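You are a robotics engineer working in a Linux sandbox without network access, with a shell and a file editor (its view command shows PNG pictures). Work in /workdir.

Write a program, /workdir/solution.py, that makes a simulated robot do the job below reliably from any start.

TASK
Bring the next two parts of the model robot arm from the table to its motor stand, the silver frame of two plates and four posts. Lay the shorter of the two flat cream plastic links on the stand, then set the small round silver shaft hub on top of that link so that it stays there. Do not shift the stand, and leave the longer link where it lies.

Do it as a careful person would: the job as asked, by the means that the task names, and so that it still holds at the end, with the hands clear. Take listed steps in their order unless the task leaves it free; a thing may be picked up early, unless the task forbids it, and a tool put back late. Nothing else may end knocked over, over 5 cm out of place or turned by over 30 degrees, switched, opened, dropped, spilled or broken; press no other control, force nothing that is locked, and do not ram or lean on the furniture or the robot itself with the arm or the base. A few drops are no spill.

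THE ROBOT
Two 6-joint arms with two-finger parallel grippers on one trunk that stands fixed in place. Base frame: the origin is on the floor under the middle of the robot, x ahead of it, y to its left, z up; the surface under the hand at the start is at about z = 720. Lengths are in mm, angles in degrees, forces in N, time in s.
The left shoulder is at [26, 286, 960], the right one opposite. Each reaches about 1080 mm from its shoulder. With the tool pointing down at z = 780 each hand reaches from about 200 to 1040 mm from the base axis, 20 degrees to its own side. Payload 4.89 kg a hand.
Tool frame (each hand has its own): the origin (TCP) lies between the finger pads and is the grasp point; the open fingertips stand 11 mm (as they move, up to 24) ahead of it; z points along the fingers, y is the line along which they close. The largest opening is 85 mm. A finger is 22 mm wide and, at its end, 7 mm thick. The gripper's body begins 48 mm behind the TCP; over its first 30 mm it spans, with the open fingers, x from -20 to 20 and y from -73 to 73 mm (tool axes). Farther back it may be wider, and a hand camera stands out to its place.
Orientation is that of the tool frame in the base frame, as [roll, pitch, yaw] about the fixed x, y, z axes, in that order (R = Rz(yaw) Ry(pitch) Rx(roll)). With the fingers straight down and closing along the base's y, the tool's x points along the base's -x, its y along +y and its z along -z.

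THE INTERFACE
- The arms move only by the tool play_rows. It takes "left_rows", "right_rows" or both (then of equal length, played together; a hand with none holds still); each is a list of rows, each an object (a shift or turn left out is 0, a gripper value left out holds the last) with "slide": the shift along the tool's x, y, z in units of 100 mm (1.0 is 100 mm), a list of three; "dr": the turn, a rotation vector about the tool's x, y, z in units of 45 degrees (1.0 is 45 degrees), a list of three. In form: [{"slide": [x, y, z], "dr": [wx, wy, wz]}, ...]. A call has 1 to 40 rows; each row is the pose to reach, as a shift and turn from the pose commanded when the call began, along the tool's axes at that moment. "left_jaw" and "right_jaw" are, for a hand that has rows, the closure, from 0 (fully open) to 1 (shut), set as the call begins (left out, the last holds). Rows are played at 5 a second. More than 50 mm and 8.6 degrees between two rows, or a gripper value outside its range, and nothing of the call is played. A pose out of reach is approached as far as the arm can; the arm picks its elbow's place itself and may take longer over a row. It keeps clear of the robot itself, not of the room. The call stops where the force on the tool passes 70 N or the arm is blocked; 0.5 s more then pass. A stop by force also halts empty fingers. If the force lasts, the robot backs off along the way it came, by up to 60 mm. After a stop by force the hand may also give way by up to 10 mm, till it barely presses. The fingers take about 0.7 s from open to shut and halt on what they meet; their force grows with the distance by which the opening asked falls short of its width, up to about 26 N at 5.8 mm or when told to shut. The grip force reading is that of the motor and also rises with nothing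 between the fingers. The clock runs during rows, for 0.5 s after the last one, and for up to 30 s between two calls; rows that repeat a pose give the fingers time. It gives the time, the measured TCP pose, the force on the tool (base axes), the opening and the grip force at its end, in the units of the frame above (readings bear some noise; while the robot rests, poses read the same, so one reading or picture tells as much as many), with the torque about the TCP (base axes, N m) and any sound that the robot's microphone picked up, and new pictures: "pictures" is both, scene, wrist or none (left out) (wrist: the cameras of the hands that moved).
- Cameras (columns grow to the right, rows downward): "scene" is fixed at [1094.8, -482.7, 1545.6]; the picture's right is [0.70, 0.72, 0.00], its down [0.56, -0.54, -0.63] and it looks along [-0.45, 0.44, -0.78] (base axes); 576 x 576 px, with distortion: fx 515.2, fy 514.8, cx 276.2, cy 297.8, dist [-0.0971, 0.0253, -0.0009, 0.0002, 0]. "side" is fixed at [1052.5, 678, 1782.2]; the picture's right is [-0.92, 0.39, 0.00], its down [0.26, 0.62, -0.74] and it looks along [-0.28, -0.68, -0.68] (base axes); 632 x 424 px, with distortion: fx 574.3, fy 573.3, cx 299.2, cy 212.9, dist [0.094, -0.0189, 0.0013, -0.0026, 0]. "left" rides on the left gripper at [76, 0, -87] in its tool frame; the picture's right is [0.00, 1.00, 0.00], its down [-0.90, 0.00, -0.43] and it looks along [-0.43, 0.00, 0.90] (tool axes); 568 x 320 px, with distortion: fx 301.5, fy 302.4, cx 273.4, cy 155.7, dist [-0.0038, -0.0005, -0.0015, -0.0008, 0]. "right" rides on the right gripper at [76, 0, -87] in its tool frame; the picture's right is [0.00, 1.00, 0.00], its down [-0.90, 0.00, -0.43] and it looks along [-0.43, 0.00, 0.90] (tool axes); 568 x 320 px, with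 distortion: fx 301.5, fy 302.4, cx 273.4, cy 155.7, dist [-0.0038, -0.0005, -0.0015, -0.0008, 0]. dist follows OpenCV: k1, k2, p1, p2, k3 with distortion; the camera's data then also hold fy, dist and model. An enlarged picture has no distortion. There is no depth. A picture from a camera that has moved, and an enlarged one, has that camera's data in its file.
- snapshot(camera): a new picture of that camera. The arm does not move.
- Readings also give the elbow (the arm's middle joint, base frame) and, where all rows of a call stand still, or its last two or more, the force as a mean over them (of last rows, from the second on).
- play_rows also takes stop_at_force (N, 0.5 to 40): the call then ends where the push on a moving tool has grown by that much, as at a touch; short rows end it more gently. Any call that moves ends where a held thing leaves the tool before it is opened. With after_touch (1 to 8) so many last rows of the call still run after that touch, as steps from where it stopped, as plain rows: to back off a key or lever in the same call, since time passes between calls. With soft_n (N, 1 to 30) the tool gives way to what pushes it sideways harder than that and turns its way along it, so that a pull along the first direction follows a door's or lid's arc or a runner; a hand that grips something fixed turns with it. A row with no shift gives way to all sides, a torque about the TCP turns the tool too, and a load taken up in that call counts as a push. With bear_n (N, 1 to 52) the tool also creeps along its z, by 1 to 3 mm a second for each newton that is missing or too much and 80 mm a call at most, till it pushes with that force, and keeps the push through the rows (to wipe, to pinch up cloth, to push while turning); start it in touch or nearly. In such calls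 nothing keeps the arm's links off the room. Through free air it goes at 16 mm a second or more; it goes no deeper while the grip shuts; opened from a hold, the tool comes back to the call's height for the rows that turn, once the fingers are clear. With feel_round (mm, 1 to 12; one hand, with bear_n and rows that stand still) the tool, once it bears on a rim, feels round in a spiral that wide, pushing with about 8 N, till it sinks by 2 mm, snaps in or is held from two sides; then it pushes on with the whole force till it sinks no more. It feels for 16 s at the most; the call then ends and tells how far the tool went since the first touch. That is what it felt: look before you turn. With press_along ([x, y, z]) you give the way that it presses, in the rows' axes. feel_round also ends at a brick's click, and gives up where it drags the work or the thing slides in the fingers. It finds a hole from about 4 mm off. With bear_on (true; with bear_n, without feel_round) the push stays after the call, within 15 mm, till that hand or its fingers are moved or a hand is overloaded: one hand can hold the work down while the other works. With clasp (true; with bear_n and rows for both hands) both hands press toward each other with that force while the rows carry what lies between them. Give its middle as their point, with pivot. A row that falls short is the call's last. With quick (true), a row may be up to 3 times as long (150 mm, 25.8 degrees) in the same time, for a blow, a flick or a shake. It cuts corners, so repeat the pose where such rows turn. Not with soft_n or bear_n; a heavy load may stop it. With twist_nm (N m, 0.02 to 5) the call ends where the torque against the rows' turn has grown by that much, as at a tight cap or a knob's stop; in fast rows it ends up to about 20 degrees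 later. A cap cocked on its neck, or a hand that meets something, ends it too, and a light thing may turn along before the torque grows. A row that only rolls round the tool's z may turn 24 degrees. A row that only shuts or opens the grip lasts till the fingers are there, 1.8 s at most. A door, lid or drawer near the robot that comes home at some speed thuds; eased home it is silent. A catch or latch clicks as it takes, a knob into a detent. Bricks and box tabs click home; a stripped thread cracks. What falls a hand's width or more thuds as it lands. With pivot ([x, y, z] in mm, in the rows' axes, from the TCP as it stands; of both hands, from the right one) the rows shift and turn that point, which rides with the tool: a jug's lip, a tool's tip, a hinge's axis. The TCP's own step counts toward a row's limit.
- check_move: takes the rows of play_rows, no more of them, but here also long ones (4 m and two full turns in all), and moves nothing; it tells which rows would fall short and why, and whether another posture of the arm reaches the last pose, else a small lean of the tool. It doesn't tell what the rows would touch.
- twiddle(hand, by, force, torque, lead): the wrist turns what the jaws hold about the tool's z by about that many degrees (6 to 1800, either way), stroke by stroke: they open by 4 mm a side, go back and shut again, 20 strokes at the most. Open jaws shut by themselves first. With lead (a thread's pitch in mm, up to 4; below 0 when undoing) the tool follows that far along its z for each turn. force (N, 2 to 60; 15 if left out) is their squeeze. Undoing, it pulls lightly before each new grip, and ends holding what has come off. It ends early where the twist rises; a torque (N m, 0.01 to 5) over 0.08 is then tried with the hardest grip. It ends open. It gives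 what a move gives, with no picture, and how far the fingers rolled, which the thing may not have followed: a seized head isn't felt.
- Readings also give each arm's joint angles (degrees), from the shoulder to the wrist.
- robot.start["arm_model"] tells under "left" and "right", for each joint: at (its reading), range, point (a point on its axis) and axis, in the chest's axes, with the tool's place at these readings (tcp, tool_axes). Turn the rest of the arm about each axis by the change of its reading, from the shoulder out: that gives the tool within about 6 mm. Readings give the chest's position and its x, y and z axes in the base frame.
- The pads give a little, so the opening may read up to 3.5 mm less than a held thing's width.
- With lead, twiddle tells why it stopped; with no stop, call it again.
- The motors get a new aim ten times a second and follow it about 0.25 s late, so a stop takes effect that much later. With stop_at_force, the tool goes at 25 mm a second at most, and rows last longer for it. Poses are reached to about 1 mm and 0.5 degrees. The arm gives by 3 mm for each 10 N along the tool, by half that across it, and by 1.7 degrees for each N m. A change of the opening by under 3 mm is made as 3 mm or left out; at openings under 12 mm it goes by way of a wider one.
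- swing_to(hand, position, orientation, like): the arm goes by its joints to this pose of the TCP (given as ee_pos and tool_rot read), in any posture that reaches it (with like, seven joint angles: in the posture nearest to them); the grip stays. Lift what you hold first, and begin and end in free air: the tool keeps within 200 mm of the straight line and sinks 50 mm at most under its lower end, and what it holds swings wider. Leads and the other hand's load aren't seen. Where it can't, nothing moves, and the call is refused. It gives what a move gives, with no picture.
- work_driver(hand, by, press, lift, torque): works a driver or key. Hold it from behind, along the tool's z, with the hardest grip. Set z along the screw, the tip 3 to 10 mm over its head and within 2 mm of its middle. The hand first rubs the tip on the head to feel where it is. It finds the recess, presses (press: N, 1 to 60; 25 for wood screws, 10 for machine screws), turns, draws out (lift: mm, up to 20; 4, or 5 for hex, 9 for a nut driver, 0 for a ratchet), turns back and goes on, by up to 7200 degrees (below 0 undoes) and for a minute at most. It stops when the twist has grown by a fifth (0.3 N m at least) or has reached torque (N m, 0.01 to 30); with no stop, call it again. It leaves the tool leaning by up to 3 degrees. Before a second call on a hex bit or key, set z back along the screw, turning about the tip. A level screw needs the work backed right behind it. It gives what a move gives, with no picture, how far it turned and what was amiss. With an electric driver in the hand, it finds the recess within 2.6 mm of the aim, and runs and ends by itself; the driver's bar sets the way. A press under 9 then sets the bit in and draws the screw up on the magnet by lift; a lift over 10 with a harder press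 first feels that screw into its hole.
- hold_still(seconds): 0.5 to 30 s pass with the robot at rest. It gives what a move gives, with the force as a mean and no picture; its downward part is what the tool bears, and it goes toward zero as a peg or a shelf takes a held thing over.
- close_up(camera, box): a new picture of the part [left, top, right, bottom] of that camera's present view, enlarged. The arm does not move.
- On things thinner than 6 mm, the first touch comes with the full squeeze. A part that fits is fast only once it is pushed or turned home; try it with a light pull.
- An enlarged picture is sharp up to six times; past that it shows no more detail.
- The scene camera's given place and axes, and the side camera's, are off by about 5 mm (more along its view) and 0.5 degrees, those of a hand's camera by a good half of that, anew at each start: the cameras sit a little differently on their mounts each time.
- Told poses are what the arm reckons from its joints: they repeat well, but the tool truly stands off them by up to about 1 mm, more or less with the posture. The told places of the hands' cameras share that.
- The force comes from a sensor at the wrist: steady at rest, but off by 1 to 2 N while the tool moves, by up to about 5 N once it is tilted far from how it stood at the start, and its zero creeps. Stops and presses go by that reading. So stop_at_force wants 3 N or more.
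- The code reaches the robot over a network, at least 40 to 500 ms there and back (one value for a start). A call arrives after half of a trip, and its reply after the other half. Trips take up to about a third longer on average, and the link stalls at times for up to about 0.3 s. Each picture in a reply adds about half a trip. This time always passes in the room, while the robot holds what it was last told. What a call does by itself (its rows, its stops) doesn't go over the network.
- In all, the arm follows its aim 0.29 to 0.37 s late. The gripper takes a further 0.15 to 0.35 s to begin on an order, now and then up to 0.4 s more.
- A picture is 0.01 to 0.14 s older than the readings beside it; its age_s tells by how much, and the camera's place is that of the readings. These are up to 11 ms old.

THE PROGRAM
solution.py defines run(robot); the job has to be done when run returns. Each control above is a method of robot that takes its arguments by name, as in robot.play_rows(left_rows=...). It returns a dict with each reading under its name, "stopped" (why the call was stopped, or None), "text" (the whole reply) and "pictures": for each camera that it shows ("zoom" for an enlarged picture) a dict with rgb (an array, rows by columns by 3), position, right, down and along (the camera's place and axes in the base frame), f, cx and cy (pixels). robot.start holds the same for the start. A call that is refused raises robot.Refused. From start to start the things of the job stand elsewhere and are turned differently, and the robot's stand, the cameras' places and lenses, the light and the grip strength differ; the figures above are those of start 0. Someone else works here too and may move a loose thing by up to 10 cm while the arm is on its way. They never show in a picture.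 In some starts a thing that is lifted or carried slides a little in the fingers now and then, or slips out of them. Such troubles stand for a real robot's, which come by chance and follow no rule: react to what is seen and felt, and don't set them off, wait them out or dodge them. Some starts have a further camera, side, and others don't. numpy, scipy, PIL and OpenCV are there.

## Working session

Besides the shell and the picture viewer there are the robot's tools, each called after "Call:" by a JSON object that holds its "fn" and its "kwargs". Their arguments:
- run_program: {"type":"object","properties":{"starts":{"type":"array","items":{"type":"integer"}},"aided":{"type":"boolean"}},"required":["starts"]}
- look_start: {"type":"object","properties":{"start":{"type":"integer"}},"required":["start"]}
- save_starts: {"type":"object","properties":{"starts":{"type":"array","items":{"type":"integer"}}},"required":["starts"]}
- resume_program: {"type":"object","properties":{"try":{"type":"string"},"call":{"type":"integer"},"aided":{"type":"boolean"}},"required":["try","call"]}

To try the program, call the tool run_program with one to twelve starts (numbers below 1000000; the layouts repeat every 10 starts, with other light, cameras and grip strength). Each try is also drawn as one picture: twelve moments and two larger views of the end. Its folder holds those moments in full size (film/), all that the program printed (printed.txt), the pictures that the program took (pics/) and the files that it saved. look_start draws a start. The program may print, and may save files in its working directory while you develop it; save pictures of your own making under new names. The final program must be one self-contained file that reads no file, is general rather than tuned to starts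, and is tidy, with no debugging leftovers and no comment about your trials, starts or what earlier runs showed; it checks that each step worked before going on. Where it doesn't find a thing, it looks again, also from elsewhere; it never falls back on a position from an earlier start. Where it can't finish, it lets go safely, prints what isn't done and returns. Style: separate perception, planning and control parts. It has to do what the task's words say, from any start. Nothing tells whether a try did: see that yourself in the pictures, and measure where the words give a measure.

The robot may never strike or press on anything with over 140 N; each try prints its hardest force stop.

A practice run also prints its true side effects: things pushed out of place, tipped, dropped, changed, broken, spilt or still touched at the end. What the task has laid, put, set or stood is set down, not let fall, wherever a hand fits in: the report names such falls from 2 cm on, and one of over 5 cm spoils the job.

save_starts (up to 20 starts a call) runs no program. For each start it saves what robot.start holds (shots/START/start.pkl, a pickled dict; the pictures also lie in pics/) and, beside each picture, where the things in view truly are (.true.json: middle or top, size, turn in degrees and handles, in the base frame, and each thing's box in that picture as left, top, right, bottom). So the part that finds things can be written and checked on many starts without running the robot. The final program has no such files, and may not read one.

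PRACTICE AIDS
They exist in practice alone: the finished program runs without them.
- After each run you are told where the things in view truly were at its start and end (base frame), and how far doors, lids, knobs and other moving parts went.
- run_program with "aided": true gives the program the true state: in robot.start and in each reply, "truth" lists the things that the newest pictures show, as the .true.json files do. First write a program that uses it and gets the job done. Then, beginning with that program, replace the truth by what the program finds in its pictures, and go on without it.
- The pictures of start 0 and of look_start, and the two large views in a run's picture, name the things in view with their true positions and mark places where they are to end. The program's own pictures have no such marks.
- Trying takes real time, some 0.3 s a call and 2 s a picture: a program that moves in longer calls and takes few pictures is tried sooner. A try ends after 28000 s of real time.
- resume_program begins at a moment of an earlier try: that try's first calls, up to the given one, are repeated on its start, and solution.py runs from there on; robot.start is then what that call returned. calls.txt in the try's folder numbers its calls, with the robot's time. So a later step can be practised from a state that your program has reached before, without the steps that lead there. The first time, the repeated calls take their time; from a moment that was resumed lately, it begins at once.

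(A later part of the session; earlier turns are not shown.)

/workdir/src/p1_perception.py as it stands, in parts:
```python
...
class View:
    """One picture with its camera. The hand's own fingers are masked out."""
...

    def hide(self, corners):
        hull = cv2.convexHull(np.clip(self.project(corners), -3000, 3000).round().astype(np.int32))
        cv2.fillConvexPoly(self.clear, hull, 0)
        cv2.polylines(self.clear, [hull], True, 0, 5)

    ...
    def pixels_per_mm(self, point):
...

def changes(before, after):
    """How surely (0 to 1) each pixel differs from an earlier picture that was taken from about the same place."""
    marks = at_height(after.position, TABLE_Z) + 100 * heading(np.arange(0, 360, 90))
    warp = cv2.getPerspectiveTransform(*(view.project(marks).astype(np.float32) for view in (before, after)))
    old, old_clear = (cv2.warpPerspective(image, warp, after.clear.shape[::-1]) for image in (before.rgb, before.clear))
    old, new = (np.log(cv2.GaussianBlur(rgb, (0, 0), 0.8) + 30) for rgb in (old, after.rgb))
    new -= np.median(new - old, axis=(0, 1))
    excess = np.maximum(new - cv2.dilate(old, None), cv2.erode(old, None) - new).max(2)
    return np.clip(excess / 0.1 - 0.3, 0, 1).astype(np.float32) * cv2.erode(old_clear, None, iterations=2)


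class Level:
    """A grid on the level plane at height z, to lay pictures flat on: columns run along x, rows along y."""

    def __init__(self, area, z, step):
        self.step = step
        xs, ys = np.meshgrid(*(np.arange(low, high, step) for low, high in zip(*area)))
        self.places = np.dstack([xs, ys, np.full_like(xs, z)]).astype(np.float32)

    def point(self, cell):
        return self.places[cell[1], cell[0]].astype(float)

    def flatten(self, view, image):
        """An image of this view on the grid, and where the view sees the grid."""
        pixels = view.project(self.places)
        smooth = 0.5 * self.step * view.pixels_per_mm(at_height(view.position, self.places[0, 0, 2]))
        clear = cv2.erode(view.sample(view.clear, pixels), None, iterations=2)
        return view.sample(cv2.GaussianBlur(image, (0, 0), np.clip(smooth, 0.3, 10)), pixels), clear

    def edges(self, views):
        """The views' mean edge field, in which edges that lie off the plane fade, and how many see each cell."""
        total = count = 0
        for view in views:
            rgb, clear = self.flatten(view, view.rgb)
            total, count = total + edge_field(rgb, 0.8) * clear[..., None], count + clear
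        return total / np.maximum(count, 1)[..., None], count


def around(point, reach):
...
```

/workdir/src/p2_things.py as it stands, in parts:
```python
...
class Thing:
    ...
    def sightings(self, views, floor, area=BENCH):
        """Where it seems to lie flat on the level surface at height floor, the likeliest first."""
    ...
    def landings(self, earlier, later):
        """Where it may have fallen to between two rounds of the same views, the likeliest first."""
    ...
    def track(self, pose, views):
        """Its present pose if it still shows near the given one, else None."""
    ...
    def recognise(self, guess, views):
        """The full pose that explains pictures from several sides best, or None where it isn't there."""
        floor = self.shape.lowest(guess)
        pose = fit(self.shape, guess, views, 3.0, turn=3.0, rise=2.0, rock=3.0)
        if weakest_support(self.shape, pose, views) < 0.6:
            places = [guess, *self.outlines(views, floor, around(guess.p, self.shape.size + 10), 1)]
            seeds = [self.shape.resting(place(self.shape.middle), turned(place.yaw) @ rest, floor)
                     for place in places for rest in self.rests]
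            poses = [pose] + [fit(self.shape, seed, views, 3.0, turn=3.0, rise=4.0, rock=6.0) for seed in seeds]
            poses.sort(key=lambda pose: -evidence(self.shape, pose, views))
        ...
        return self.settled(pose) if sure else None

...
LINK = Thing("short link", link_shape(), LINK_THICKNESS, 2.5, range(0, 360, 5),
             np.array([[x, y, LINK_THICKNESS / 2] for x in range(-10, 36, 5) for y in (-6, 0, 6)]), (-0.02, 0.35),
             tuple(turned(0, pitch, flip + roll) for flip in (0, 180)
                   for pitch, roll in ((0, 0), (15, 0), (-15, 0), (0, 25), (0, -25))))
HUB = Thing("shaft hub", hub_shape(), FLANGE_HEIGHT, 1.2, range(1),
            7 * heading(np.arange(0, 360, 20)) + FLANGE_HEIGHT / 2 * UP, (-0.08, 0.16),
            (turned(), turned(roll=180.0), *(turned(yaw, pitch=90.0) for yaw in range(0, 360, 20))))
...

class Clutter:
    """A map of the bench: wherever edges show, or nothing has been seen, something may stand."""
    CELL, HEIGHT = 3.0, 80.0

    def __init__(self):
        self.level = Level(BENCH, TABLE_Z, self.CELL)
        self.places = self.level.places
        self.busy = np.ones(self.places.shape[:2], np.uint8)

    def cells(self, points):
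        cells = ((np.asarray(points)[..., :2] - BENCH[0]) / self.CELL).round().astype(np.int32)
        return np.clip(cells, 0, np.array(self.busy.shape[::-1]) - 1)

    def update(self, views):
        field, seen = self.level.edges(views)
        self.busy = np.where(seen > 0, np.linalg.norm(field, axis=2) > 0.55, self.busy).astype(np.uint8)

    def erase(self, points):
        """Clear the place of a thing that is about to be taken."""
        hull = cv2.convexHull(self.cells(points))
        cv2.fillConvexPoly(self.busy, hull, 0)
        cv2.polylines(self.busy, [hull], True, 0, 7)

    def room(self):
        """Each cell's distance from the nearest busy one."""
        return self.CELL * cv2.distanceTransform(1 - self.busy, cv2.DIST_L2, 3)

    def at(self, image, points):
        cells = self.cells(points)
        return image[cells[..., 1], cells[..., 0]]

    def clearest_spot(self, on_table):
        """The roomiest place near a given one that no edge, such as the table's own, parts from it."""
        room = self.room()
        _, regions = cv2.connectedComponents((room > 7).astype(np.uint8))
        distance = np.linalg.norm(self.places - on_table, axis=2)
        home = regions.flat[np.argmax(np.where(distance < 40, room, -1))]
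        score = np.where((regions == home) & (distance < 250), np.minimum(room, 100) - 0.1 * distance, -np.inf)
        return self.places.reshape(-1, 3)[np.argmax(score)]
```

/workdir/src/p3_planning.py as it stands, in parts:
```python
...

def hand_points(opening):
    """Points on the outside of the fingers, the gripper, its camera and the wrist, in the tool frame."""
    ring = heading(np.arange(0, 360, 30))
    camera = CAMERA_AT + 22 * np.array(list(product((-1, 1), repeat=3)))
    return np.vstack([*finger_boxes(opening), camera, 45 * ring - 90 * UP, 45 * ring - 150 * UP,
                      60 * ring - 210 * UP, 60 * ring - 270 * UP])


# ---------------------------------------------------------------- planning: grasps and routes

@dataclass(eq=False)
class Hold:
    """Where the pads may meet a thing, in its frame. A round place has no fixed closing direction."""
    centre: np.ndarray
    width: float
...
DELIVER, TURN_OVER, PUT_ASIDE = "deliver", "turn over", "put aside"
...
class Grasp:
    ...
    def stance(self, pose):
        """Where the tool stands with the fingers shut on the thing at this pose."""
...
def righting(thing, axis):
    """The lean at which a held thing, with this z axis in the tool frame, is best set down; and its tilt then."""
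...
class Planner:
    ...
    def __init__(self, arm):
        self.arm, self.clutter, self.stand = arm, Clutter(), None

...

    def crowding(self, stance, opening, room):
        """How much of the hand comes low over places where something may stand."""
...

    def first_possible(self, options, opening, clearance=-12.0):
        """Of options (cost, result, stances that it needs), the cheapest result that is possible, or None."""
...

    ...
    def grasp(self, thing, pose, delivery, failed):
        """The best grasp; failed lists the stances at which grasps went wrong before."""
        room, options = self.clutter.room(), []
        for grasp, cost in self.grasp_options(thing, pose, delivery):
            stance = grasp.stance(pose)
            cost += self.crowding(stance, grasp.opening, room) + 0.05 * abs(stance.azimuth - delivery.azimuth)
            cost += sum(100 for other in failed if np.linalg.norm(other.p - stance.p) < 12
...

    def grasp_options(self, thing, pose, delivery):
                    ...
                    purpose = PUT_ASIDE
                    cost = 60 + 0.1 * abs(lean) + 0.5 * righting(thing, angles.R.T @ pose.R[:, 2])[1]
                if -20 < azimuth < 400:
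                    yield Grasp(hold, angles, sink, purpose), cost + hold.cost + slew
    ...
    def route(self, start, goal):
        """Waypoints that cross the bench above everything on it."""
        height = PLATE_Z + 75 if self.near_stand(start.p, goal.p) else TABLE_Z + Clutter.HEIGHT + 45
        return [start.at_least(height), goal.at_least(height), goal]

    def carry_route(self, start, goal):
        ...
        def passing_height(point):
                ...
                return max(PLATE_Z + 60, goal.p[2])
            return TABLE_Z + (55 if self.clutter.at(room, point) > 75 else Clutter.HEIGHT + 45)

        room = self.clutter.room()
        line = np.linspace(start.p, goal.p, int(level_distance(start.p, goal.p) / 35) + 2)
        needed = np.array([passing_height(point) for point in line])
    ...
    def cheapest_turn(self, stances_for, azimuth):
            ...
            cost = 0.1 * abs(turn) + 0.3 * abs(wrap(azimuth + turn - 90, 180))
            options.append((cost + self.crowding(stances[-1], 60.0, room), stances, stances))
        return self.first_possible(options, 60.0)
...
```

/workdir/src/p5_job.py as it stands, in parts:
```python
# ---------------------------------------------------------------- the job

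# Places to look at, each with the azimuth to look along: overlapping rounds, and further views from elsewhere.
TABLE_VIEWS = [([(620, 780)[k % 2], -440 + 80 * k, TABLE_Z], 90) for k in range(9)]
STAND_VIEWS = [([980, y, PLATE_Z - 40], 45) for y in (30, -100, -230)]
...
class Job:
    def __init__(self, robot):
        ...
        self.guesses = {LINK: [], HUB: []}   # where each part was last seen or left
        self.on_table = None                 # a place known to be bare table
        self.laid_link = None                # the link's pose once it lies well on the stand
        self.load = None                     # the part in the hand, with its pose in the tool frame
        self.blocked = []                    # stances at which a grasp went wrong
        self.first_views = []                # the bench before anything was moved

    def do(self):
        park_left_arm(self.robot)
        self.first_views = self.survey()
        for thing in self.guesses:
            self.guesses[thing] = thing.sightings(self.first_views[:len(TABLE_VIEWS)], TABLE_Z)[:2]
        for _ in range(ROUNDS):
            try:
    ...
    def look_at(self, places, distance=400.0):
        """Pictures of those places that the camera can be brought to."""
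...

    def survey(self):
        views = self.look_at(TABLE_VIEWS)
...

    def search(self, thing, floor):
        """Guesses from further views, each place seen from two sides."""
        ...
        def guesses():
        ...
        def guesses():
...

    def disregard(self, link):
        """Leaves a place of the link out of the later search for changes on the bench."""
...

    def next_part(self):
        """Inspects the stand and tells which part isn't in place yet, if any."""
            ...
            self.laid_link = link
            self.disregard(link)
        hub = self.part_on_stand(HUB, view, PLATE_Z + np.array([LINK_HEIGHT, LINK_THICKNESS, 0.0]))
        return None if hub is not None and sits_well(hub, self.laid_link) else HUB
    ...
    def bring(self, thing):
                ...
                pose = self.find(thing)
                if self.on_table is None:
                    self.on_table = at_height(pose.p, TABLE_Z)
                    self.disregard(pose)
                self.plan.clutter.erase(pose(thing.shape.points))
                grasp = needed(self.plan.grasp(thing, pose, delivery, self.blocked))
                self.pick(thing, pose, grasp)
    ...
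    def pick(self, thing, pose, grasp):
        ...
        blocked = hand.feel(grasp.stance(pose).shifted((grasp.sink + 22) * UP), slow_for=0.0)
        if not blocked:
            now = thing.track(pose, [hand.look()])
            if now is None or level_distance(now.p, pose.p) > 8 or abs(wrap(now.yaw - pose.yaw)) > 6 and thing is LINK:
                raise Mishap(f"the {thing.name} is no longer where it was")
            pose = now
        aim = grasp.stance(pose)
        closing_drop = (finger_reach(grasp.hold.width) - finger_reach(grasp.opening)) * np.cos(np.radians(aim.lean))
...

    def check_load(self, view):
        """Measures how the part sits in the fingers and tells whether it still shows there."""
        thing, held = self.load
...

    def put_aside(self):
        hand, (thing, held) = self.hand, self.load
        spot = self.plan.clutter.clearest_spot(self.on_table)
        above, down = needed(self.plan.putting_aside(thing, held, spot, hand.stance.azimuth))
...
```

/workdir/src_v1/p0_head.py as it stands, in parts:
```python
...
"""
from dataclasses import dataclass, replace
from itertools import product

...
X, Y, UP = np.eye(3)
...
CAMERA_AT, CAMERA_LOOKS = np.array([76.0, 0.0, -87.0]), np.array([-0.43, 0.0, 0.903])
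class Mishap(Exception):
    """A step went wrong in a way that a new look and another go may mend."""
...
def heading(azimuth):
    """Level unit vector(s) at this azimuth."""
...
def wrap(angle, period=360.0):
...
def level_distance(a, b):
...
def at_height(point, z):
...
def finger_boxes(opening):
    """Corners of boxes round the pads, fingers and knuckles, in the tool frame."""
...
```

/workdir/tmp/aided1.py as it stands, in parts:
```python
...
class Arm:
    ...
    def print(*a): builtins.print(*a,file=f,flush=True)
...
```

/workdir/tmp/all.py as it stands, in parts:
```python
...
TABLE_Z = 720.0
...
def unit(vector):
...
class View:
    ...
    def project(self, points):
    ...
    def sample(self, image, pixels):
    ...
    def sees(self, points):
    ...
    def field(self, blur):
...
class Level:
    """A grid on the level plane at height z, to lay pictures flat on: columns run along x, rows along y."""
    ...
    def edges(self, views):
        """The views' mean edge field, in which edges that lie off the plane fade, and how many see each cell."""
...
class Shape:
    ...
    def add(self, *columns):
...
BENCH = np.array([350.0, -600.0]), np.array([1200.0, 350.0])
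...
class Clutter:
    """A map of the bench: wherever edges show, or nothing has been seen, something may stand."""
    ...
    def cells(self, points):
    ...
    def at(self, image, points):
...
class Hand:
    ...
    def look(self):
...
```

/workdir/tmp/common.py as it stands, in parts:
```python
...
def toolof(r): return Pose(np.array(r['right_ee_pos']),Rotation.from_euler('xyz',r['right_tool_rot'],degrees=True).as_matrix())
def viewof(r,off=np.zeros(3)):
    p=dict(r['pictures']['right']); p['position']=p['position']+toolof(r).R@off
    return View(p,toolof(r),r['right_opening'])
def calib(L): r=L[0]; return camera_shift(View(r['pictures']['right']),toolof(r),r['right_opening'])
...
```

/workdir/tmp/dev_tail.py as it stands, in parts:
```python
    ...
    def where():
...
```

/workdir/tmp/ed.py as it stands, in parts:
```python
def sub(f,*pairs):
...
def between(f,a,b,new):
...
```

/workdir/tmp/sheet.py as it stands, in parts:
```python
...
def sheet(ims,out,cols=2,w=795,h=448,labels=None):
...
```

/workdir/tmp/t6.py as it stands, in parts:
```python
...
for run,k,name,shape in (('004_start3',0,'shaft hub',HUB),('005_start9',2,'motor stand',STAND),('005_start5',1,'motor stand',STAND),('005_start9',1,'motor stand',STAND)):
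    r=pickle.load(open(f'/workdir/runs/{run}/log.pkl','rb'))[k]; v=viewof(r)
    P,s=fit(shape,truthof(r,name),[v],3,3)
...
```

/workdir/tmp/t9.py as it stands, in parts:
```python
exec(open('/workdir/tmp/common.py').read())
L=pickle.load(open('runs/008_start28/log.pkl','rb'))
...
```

View /workdir/tmp/a.png

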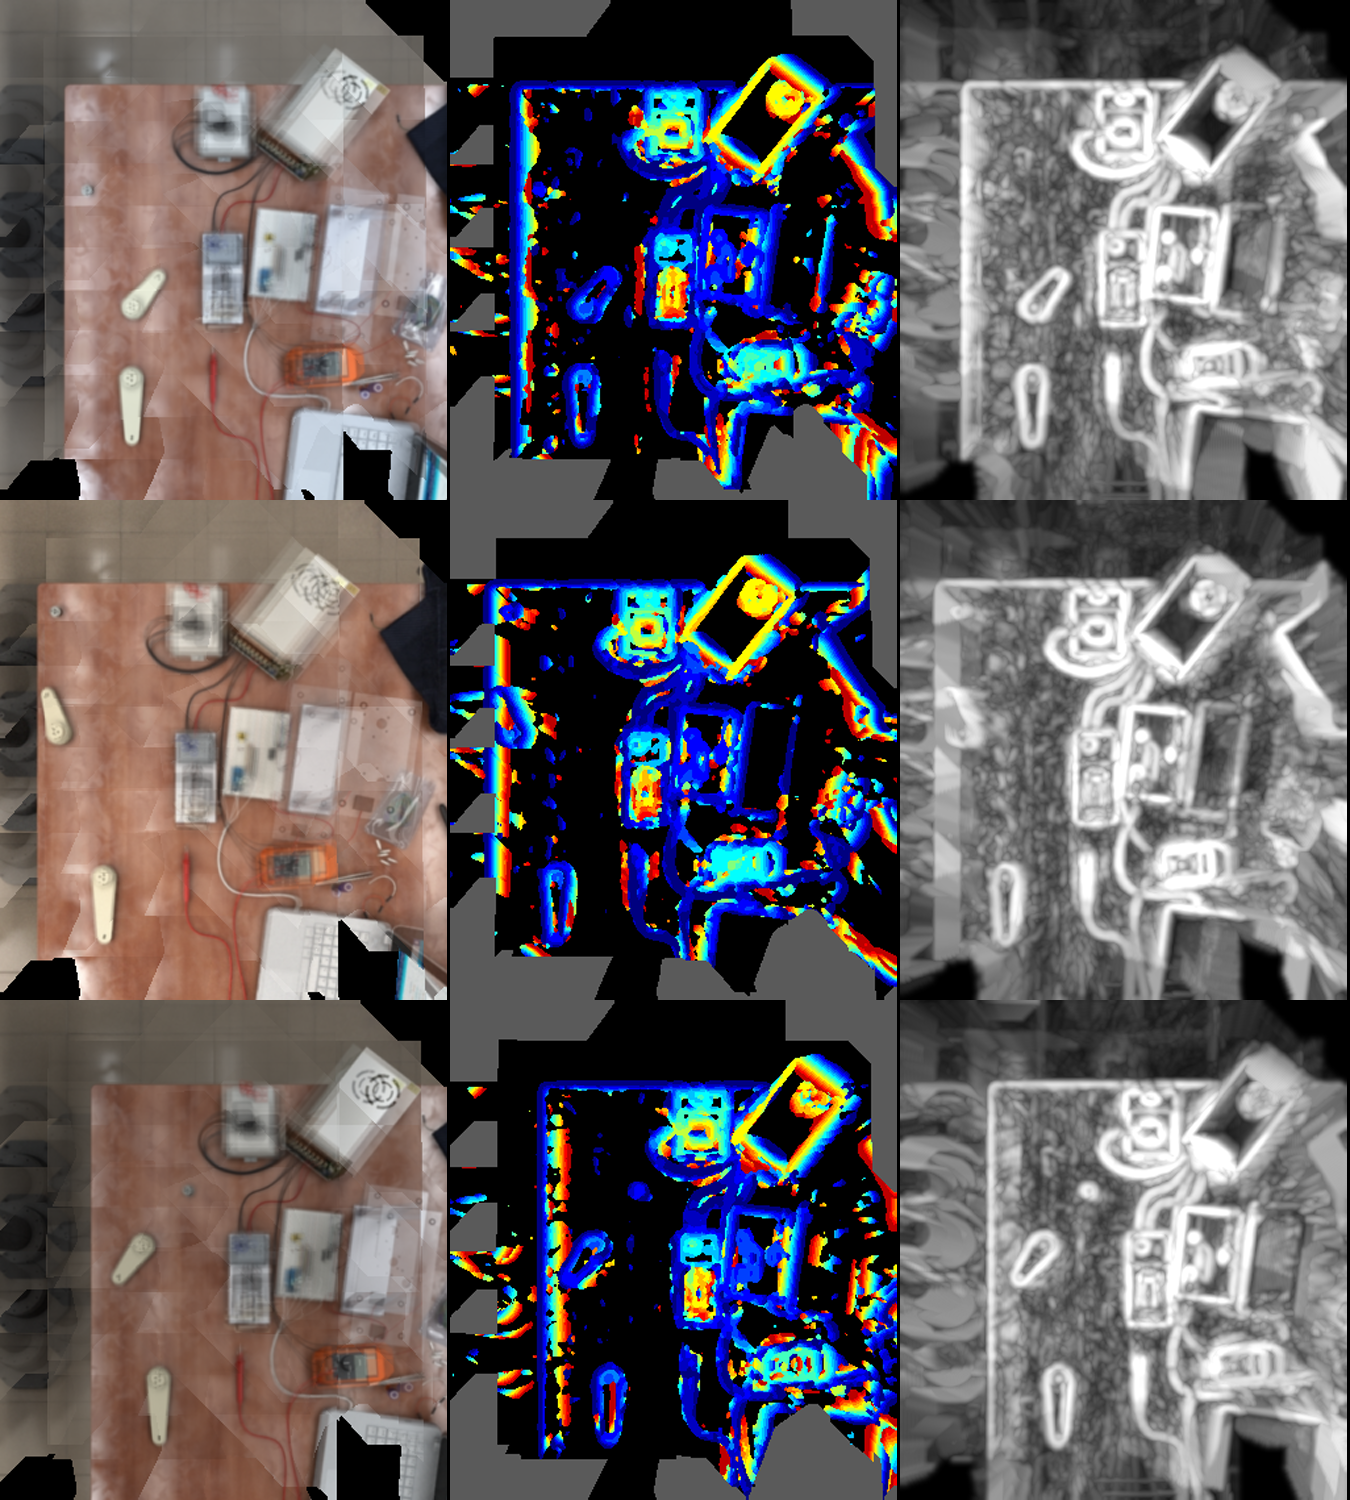

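```bash
cd /workdir && cat > tmp/t10.py <<'E'
exec(open('/workdir/tmp/common.py').read())
ims=[]
for run in ('010_start28','010_start33','010_start35'):
    L=pickle.load(open(f'runs/{run}/log.pkl','rb'))
    R=[r for r in L if 'right' in r['pictures']]
    off=np.median([c for c in (calib([r]) for r in R[:5]) if c is not None],0)
    V=[viewof(r,off) for r in R][:9]
    t=time.time()
    hs=np.arange(0,76,5.); S=[]
    for h in hs:
        lv=Level(BENCH,TABLE_Z+h,2.5); (f,n),(g,m)=lv.edges(V[::2]),lv.edges(V[1::2])
        a=(f*g).sum(2)
        S.append(cv2.GaussianBlur(a.astype(np.float32),(0,0),1.5))
        if h==0: n0=np.minimum(n,m)
    S=np.array(S); best=S.max(0); H0=hs[S.argmax(0)]
    print(time.time()-t)
    for th in (0.15,0.22,0.3):
        H=np.where(best>th,H0,-1)
        col=cv2.applyColorMap((H*3.2).clip(0,255).astype(np.uint8),cv2.COLORMAP_JET); col[H<0]=0; col[n0<1]=90
        ims+= [col]
sheet([i[::-1] for i in ims],'tmp/a.png',3,400,447)
E
python3 tmp/t10.py
```

```text
2.3400704860687256
1.749871015548706
1.6117918491363525
```

View /workdir/tmp/a.png

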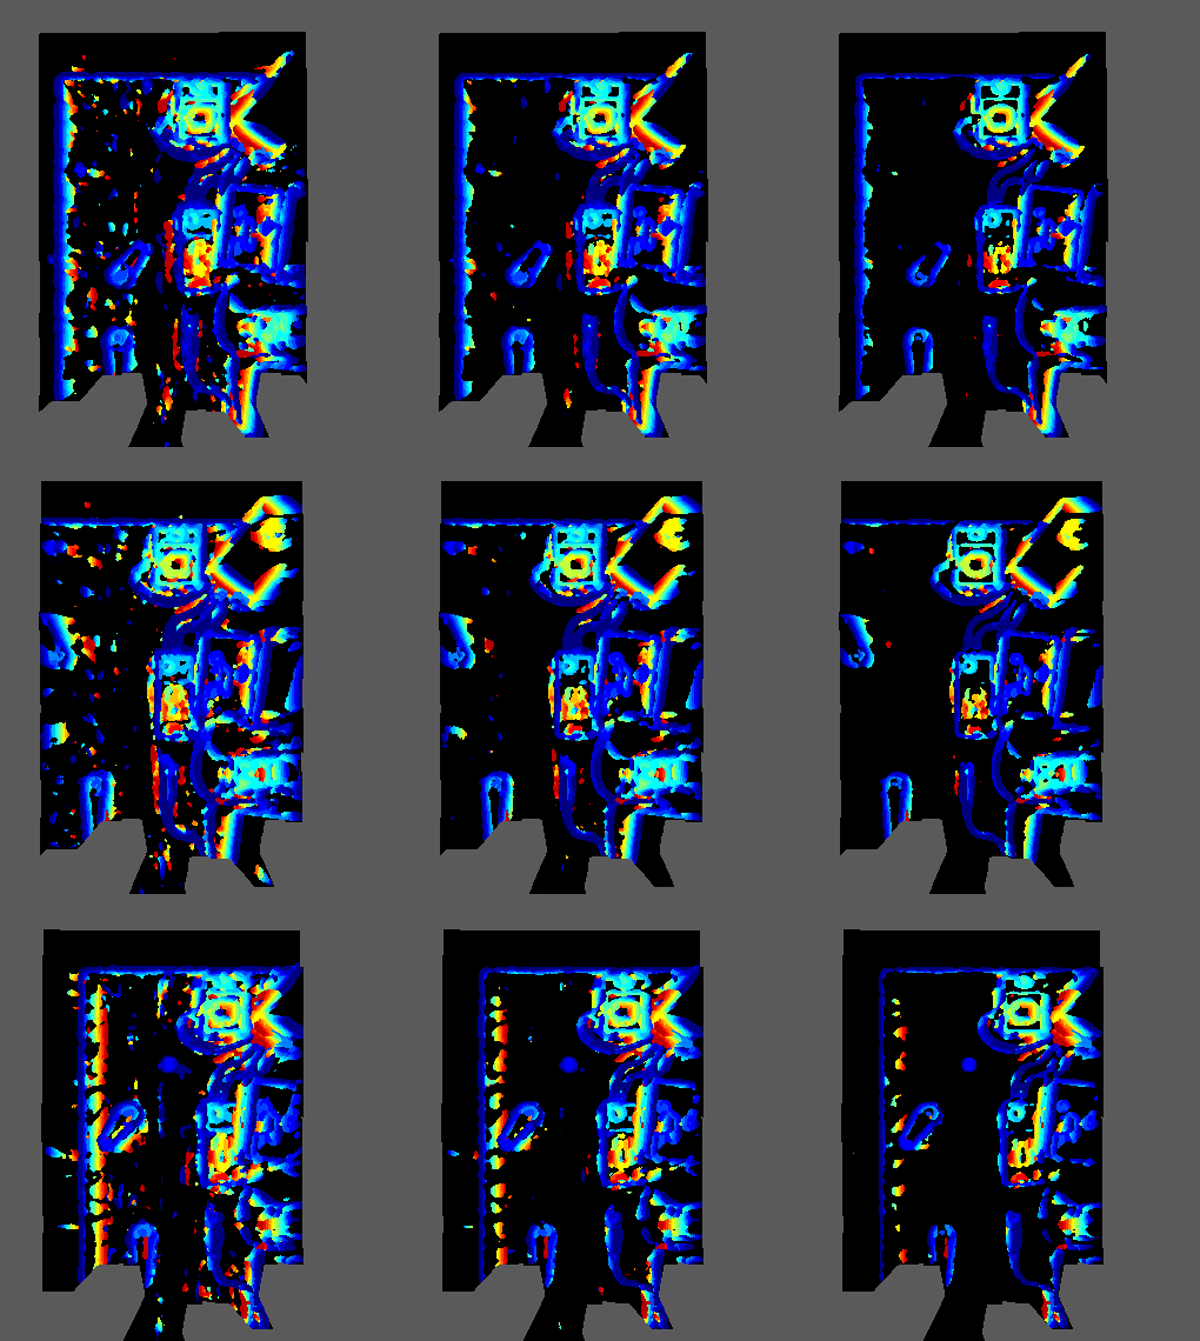

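```bash
cd /workdir && cat > tmp/t10.py <<'E'
exec(open('/workdir/tmp/common.py').read())
def edge_points(views, places, th):
    found=[]; heights=np.arange(-8,90,4.)
    for view in views:
        own=view.sample(view.field(0.7),view.project(places))*view.sees(places)[...,None]
        strong=np.linalg.norm(own,axis=2)>0.6
        base,own=places[strong],own[strong]
        pts=(base[:,None]+(view.position-base)[:,None]*(heights/(view.position[2]-TABLE_Z))[:,None]).astype(np.float32)
        total=count=0
        for other in views:
            if other is not view and np.linalg.norm(other.position-view.position)<330:
                px=other.project(pts); c=other.sample(other.clear,px)
                total=total+np.einsum('nhk,nk->nh',other.sample(other.field(0.7),px),unit(own))*c; count=count+c
        score=total/(count+1.)
        b=score.argmax(1); ok=(score.max(1)>th)&(b>0)&(b<len(heights)-1)
        found.append(pts[np.arange(len(b)),b][ok])
    return np.vstack(found)
ims=[]
for run in ('010_start28','010_start33','010_start35'):
    L=pickle.load(open(f'runs/{run}/log.pkl','rb'))
    R=[r for r in L if 'right' in r['pictures']]
    off=np.median([c for c in (calib([r]) for r in R[:5]) if c is not None],0)
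    V=[viewof(r,off) for r in R][:9]
    cl=Clutter()
    for th,k in ((0.4,1),(0.4,4),(0.45,3)):
        t=time.time()
        P=edge_points(V,cl.places,th); print(len(P),time.time()-t)
        c=cl.cells(P); H=np.full(cl.busy.shape,-1.)
        for h in range(-4,80,4):
            cnt=np.zeros(cl.busy.shape,np.float32); m=P[:,2]>=TABLE_Z+h-.1
            np.add.at(cnt,(c[m,1],c[m,0]),1)
            H[(cv2.boxFilter(cnt,-1,(3,3),normalize=False)>=k)&(cnt>0)]=max(h,0)
        col=cv2.applyColorMap((H*3.2).clip(0,255).astype(np.uint8),cv2.COLORMAP_JET); col[H<0]=0
        ims+= [col]
sheet([i[::-1] for i in ims],'tmp/a.png',3,400,447)
E
python3 tmp/t10.py
```

```text
25316 0.5268104076385498
25316 0.49599194526672363
21926 0.471280574798584
25269 0.5304033756256104
25269 0.4619159698486328
22157 0.4702489376068115
20083 0.45055413246154785
20083 0.40615248680114746
17230 0.41178083419799805
```

View /workdir/tmp/a.png

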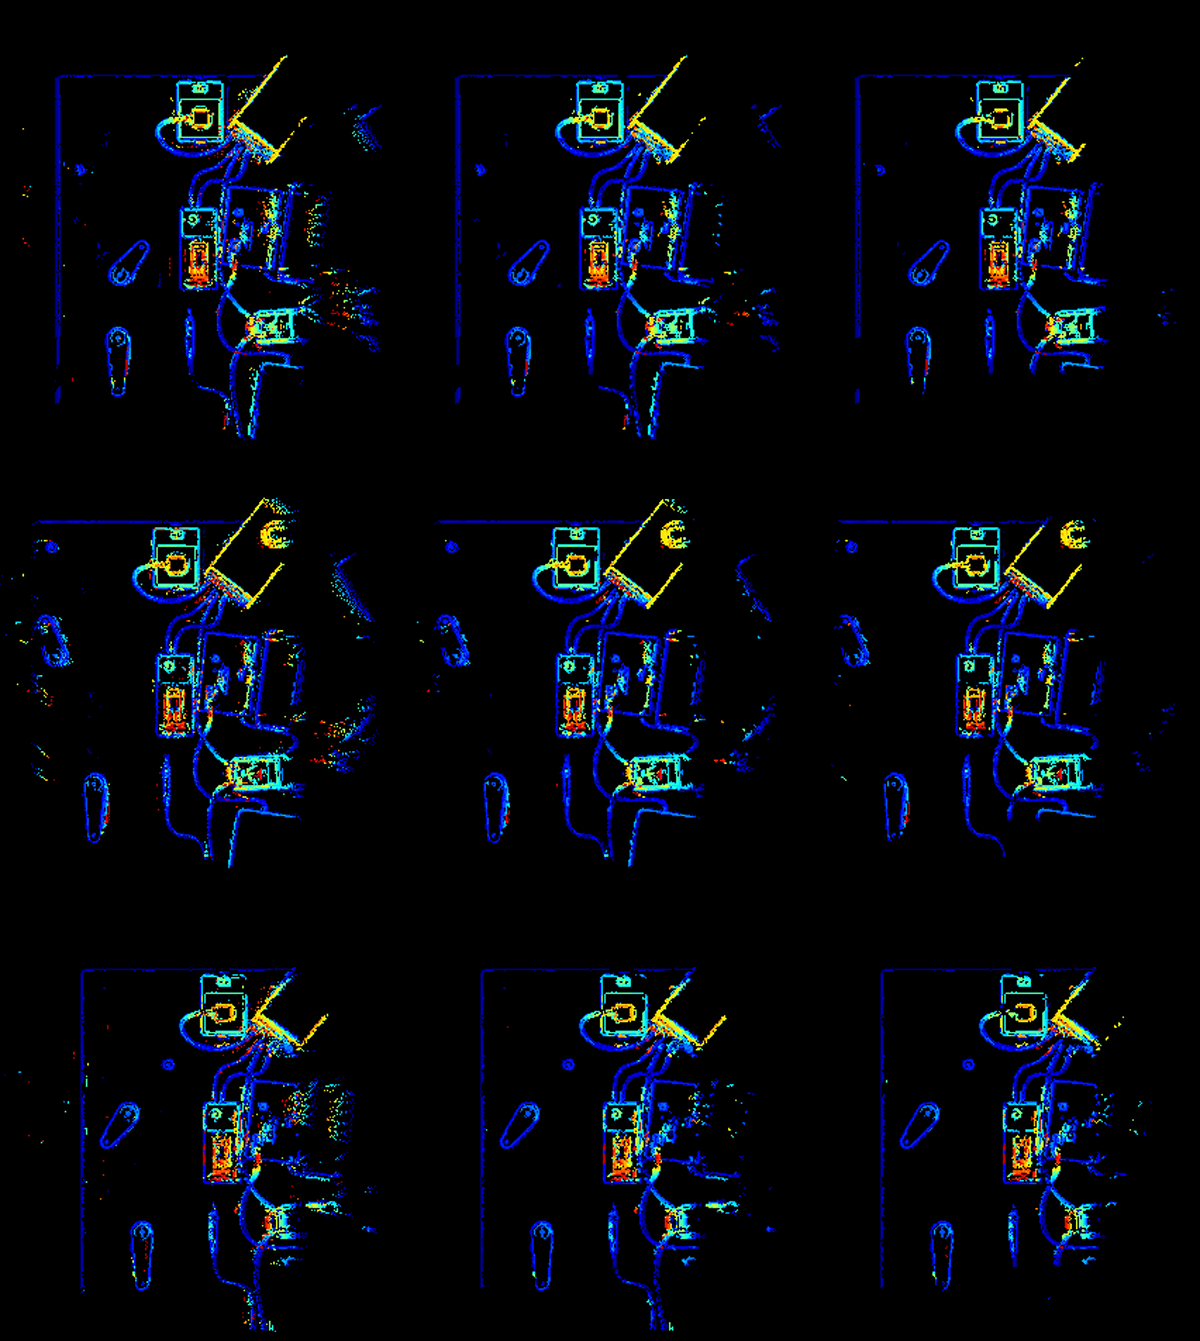

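```bash
cd /workdir && python3 - <<'E'
import sys; sys.path.insert(0,'tmp')
from ed import *
P='src/p1_perception.py'
between(P,'def changes(before','class Level:','''def changes(before, after):
    """How surely (0 to 1) each pixel shows something new, against an earlier picture from about the same place."""
    marks = at_height(after.position, TABLE_Z) + 100 * heading(np.arange(0, 360, 90))
    warp = cv2.getPerspectiveTransform(*(view.project(marks).astype(np.float32) for view in (before, after)))
    old, old_clear = (cv2.warpPerspective(image, warp, after.clear.shape[::-1]) for image in (before.rgb, before.clear))
    old, new = (np.log(cv2.GaussianBlur(rgb, (0, 0), 0.8) + 30) for rgb in (old, after.rgb))
    new -= np.median(new - old, axis=(0, 1))
    excess = np.maximum(new - cv2.dilate(old, None), cv2.erode(old, None) - new).max(2)
    near_edges = cv2.dilate(np.linalg.norm(after.field(1.0), axis=2), None, iterations=3) > 0.5
    return np.clip(excess / 0.1 - 0.3, 0, 1).astype(np.float32) * near_edges * cv2.erode(old_clear, None, iterations=2)


def edge_points(views, places, highest):
    """Points on the edges that views of one orientation show, each at the height where most views agree on it."""
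    heights, found = np.arange(-8.0, highest + 8, 4.0), []
    for view in views:
        edges = view.sample(view.field(0.7), view.project(places)) * view.sees(places)[..., None]
        strong = np.linalg.norm(edges, axis=2) > 0.6
        if not strong.any():
            continue
        shares = heights / (view.position[2] - TABLE_Z)
        rays = places[strong][:, None] + (view.position - places[strong])[:, None] * shares[:, None]
        total, count = np.zeros(rays.shape[:2]), 1.0
        for other in views:
            if 0 < level_distance(other.position, view.position) < 330:
                pixels = other.project(rays)
                clear = other.sample(other.clear, pixels)
                total += clear * np.einsum("nhk,nk->nh", other.sample(other.field(0.7), pixels), unit(edges[strong]))
                count = count + clear
        best = np.argmax(total / count, axis=1)
        sure = (np.max(total / count, axis=1) > 0.4) & (best > 0) & (best < len(heights) - 1)
        found.append(rays[sure, best[sure]])
    return np.vstack(found)


''')
sub(P,('''    def hide(self, corners):
''','''    def hide(self, corners):
        self.clear = self.clear.copy()
'''))
sub('src/p0_head.py',('from dataclasses','from copy import copy\nfrom dataclasses'),('from itertools import product','from functools import cache\nfrom itertools import product'))
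P='src/p2_things.py'
between(P,'class Clutter:',None,'''class Clutter:
    """A map of how high things stand on the table. Where it wasn't seen, they count as tall."""
    CELL, TALL = 3.0, 75.0

    def __init__(self, views):
        self.views = [copy(view) for view in views]
        self.places = Level(BENCH, TABLE_Z, self.CELL).places
        self.unseen = sum(view.sees(self.places) for view in views) < 2
        self.measure()

    def measure(self):
        points = edge_points(self.views, self.places, self.TALL)
        columns, rows = self.cells(points).T
        self.heights = np.where(self.unseen, self.TALL, -1.0)
        for height in np.arange(-4.0, self.TALL, 4.0):
            votes = np.zeros(self.heights.shape)
            np.add.at(votes, (rows, columns), points[:, 2] > TABLE_Z + height - 2)
            borne_out = (votes > 0) & (cv2.boxFilter(votes, -1, (3, 3), normalize=False) >= 4)
            self.heights[borne_out & ~self.unseen] = max(height, 0.0)

    def erase(self, points):
        """Leaves out a thing that is going to be taken from its place."""
        for view in self.views:
            view.hide(points)
        self.measure()

    def cells(self, points):
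        cells = ((np.asarray(points)[..., :2] - BENCH[0]) / self.CELL).round().astype(np.int32)
        return np.clip(cells, 0, np.array(self.places.shape[1::-1]) - 1)

    def at(self, image, points):
        cells = self.cells(points)
        return image[cells[..., 1], cells[..., 0]]

    def tallest(self, within):
        """For each cell, the greatest height within a distance of it."""
        width = 2 * round(within / self.CELL) + 1
        return cv2.dilate(self.heights, cv2.getStructuringElement(cv2.MORPH_ELLIPSE, (width, width)))

    def clearest_spot(self, on_table):
        """The place farthest from all things and edges, between or close by places known to be on the table."""
        outside = np.ones(self.heights.shape, np.uint8)
        cv2.fillConvexPoly(outside, cv2.convexHull(self.cells(on_table)), 0)
        room, astray = (self.CELL * cv2.distanceTransform(free.astype(np.uint8), cv2.DIST_L2, 3)
                        for free in (self.heights < 0, outside))
        score = np.where(astray < 60, np.minimum(room, 120) - 0.1 * astray, -1)
        return self.places.reshape(-1, 3)[np.argmax(score)].astype(float)


''')
sub(P,('around(guess.p, self.shape.size + 10)','around(guess.p, 2 * self.shape.size)'))
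P='src/p3_planning.py'
between(P,'def hand_points(','# ------','''@cache
def hand_points(opening):
    """Points that fill the fingers, the gripper, its camera and the wrist, in the tool frame."""
    def filling(corners, step):
        return list(product(*(np.linspace(low, high, int((high - low) / step) + 2)
                              for low, high in zip(np.min(corners, 0), np.max(corners, 0)))))

    ring = heading(np.arange(0, 360, 10))
    return np.vstack([*(filling(box, 8.0) for box in finger_boxes(opening)),
                      filling([CAMERA_AT - 22, CAMERA_AT + 22], 10.0),
                      *((45 if back < 180 else 60) * ring - back * UP for back in range(80, 280, 12))])


''')
sub(P,('''        self.arm, self.clutter, self.stand = arm, Clutter(), None''','''        self.arm, self.clutter, self.stand = arm, None, None'''))
between(P,'    def crowding(','    def first_possible(','''    def crowding(self, stance, opening, tallest):
        """A cost for how much of the hand comes lower than the tops of things on the table."""
        points = stance.pose(hand_points(opening))
        depth = TABLE_Z + 1.2 * self.clutter.at(tallest, points) - np.maximum(points[:, 2], TABLE_Z + 3)
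        return 40 * float(np.sqrt(np.clip(depth / 10, 0, 1).sum()))

''')
sub(P,('room, options = self.clutter.room(), []\n        for grasp','tallest, options = self.clutter.tallest(6.0), []\n        for grasp'),
('grasp.opening, room)','grasp.opening, tallest)'),
('''                    cost = 60 + 0.1 * abs(lean) + 0.5 * righting(thing, angles.R.T @ pose.R[:, 2])[1]
''','''                    tilt = righting(thing, angles.R.T @ pose.R[:, 2])[1]
                    cost = 60 + 0.1 * abs(lean) + 0.2 * tilt + 30 * (tilt > 57) + 60 * (tilt > 100)
'''),('TABLE_Z + Clutter.HEIGHT + 45\n','TABLE_Z + Clutter.TALL + 50\n'),
('''            return TABLE_Z + (55 if self.clutter.at(room, point) > 75 else Clutter.HEIGHT + 45)

        room = self.clutter.room()
''','''            return TABLE_Z + self.clutter.at(tallest, point) + 55

        tallest = self.clutter.tallest(80.0)
'''),
('room, options = self.clutter.room(), []\n        for turn','tallest, options = self.clutter.tallest(15.0), []\n        for turn'),('60.0, room)','60.0, tallest)'))
P='src/p5_job.py'
sub(P,('(620, 780)[k % 2]','(580, 750)[k % 2]'),
('''        self.on_table = None                 # a place known to be bare table
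''','''        self.first_places = {}               # where each part was found at first
'''),
('''        self.first_views = self.survey()
        for thing in self.guesses:
            self.guesses[thing] = thing.sightings(self.first_views[:len(TABLE_VIEWS)], TABLE_Z)[:2]
''','''        table_views = self.look_at(TABLE_VIEWS)
        self.first_views = table_views + self.look_at(STAND_VIEWS)
        self.plan.clutter = Clutter(table_views)
        for thing in self.guesses:
            self.guesses[thing] = thing.sightings(table_views, TABLE_Z)[:2]
'''),
('''            views = self.survey()
            yield from thing.landings(self.first_views, views)
            yield from thing.sightings(views[:len(TABLE_VIEWS)], TABLE_Z)[:2]
''','''            table_views = self.look_at(TABLE_VIEWS)
            yield from thing.landings(self.first_views, table_views + self.look_at(STAND_VIEWS))
            yield from thing.sightings(table_views, TABLE_Z)[:2]
'''),
('''                if self.on_table is None:
                    self.on_table = at_height(pose.p, TABLE_Z)
                    self.disregard(pose)
                self.plan.clutter.erase(pose(thing.shape.points))
''','''                if thing not in self.first_places:
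                    self.first_places[thing] = pose.p
                    self.plan.clutter.erase(pose(thing.shape.points))
'''),
('self.plan.clutter.clearest_spot(self.on_table)','self.spare_place()'),
('''    def put_aside(self):
''','''    def spare_place(self):
        return self.plan.clutter.clearest_spot([self.plan.stand.p, *self.first_places.values()])

    def put_aside(self):
'''),
('''            self.disregard(link)
''','''            for earlier in self.first_views:
                earlier.hide(link(1.1 * LINK.shape.points))
'''),
('''        if not blocked:
            now = thing.track(pose, [hand.look()])
            if now is None or level_distance(now.p, pose.p) > 8 or abs(wrap(now.yaw - pose.yaw)) > 6 and thing is LINK:
                raise Mishap(f"the {thing.name} is no longer where it was")
            pose = now
''','''        if not blocked and grasp.purpose == DELIVER:
            pose = self.last_look(thing, pose)
'''),
('''    def check_load(self, view):
''','''    def last_look(self, thing, pose):
        """The part's pose as it shows from just above. Where it doesn't show twice over, the given pose stands."""
        now = thing.track(pose, [self.hand.look()])
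        if now is not None and (thing is HUB or abs(wrap(now.yaw - pose.yaw)) < 6):
            return now
        if self.missed_at is not None and level_distance(self.missed_at, pose.p) < 4:
            return pose
        self.missed_at = pose.p
        raise Mishap(f"the {thing.name} is no longer where it was")

    def check_load(self, view):
'''),
('''        self.first_views = [] ''','''        self.missed_at = None                # where a part didn't show in the last look before a grasp
        self.first_views = [] '''))
between(P,'    def survey(self):','    def search(','')
between(P,'    def disregard(','    def next_part(','')
E
cat > tmp/t11.py <<'E'
# evaluate recognise on logged zoom pairs
exec(open('/workdir/tmp/common.py').read())
import re
def pairs(run):
    L=pickle.load(open(f'runs/{run}/log.pkl','rb'))
    R=[r for r in L if 'right' in r['pictures'] and r['right_opening']>83][:5]
    off=np.median([c for c in (calib([r]) for r in R) if c is not None],0)
    truth={}; out=[]; Z=[]
    for r in L:
        for t in r.get('truth',[]): truth[t['name']]=t
        if 'zoom' in r['pictures']:
            p=dict(r['pictures']['zoom']); p['position']=p['position']+toolof(r).R@off
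            Z.append((View(p,toolof(r),r['right_opening']),r))
            if len(Z)==2:
                V=[z[0] for z in Z]
                A=np.zeros((3,3)); b=np.zeros(3)
                for v in V:
                    d=unit(v.axes@np.r_[(np.array(v.clear.shape[::-1])/2-v.centre)/v.focal,1]); M=np.eye(3)-np.outer(d,d); A+=M; b+=M@v.position
                mid=np.linalg.solve(A,b)
                th=LINK if V[0].pixels_per_mm(mid)<3 else HUB
                out.append((r['call'],th,mid,V,dict(truth[th.name]))); Z=[]
    return out
if __name__=='__main__':
    D=[]
    for run in sys.argv[1:]:
        for c,th,mid,V,t in pairs(run):
            D.append((run,c,th.name,mid,[(v.rgb.astype(np.uint8),v.position,v.axes,v.focal,v.centre,v.clear) for v in V],t))
    pickle.dump(D,open('tmp/zooms.pkl','wb')); print(len(D))
E
python3 tmp/t11.py $(cd runs; ls -d 007* 008* 009*)
```

```text
110
```

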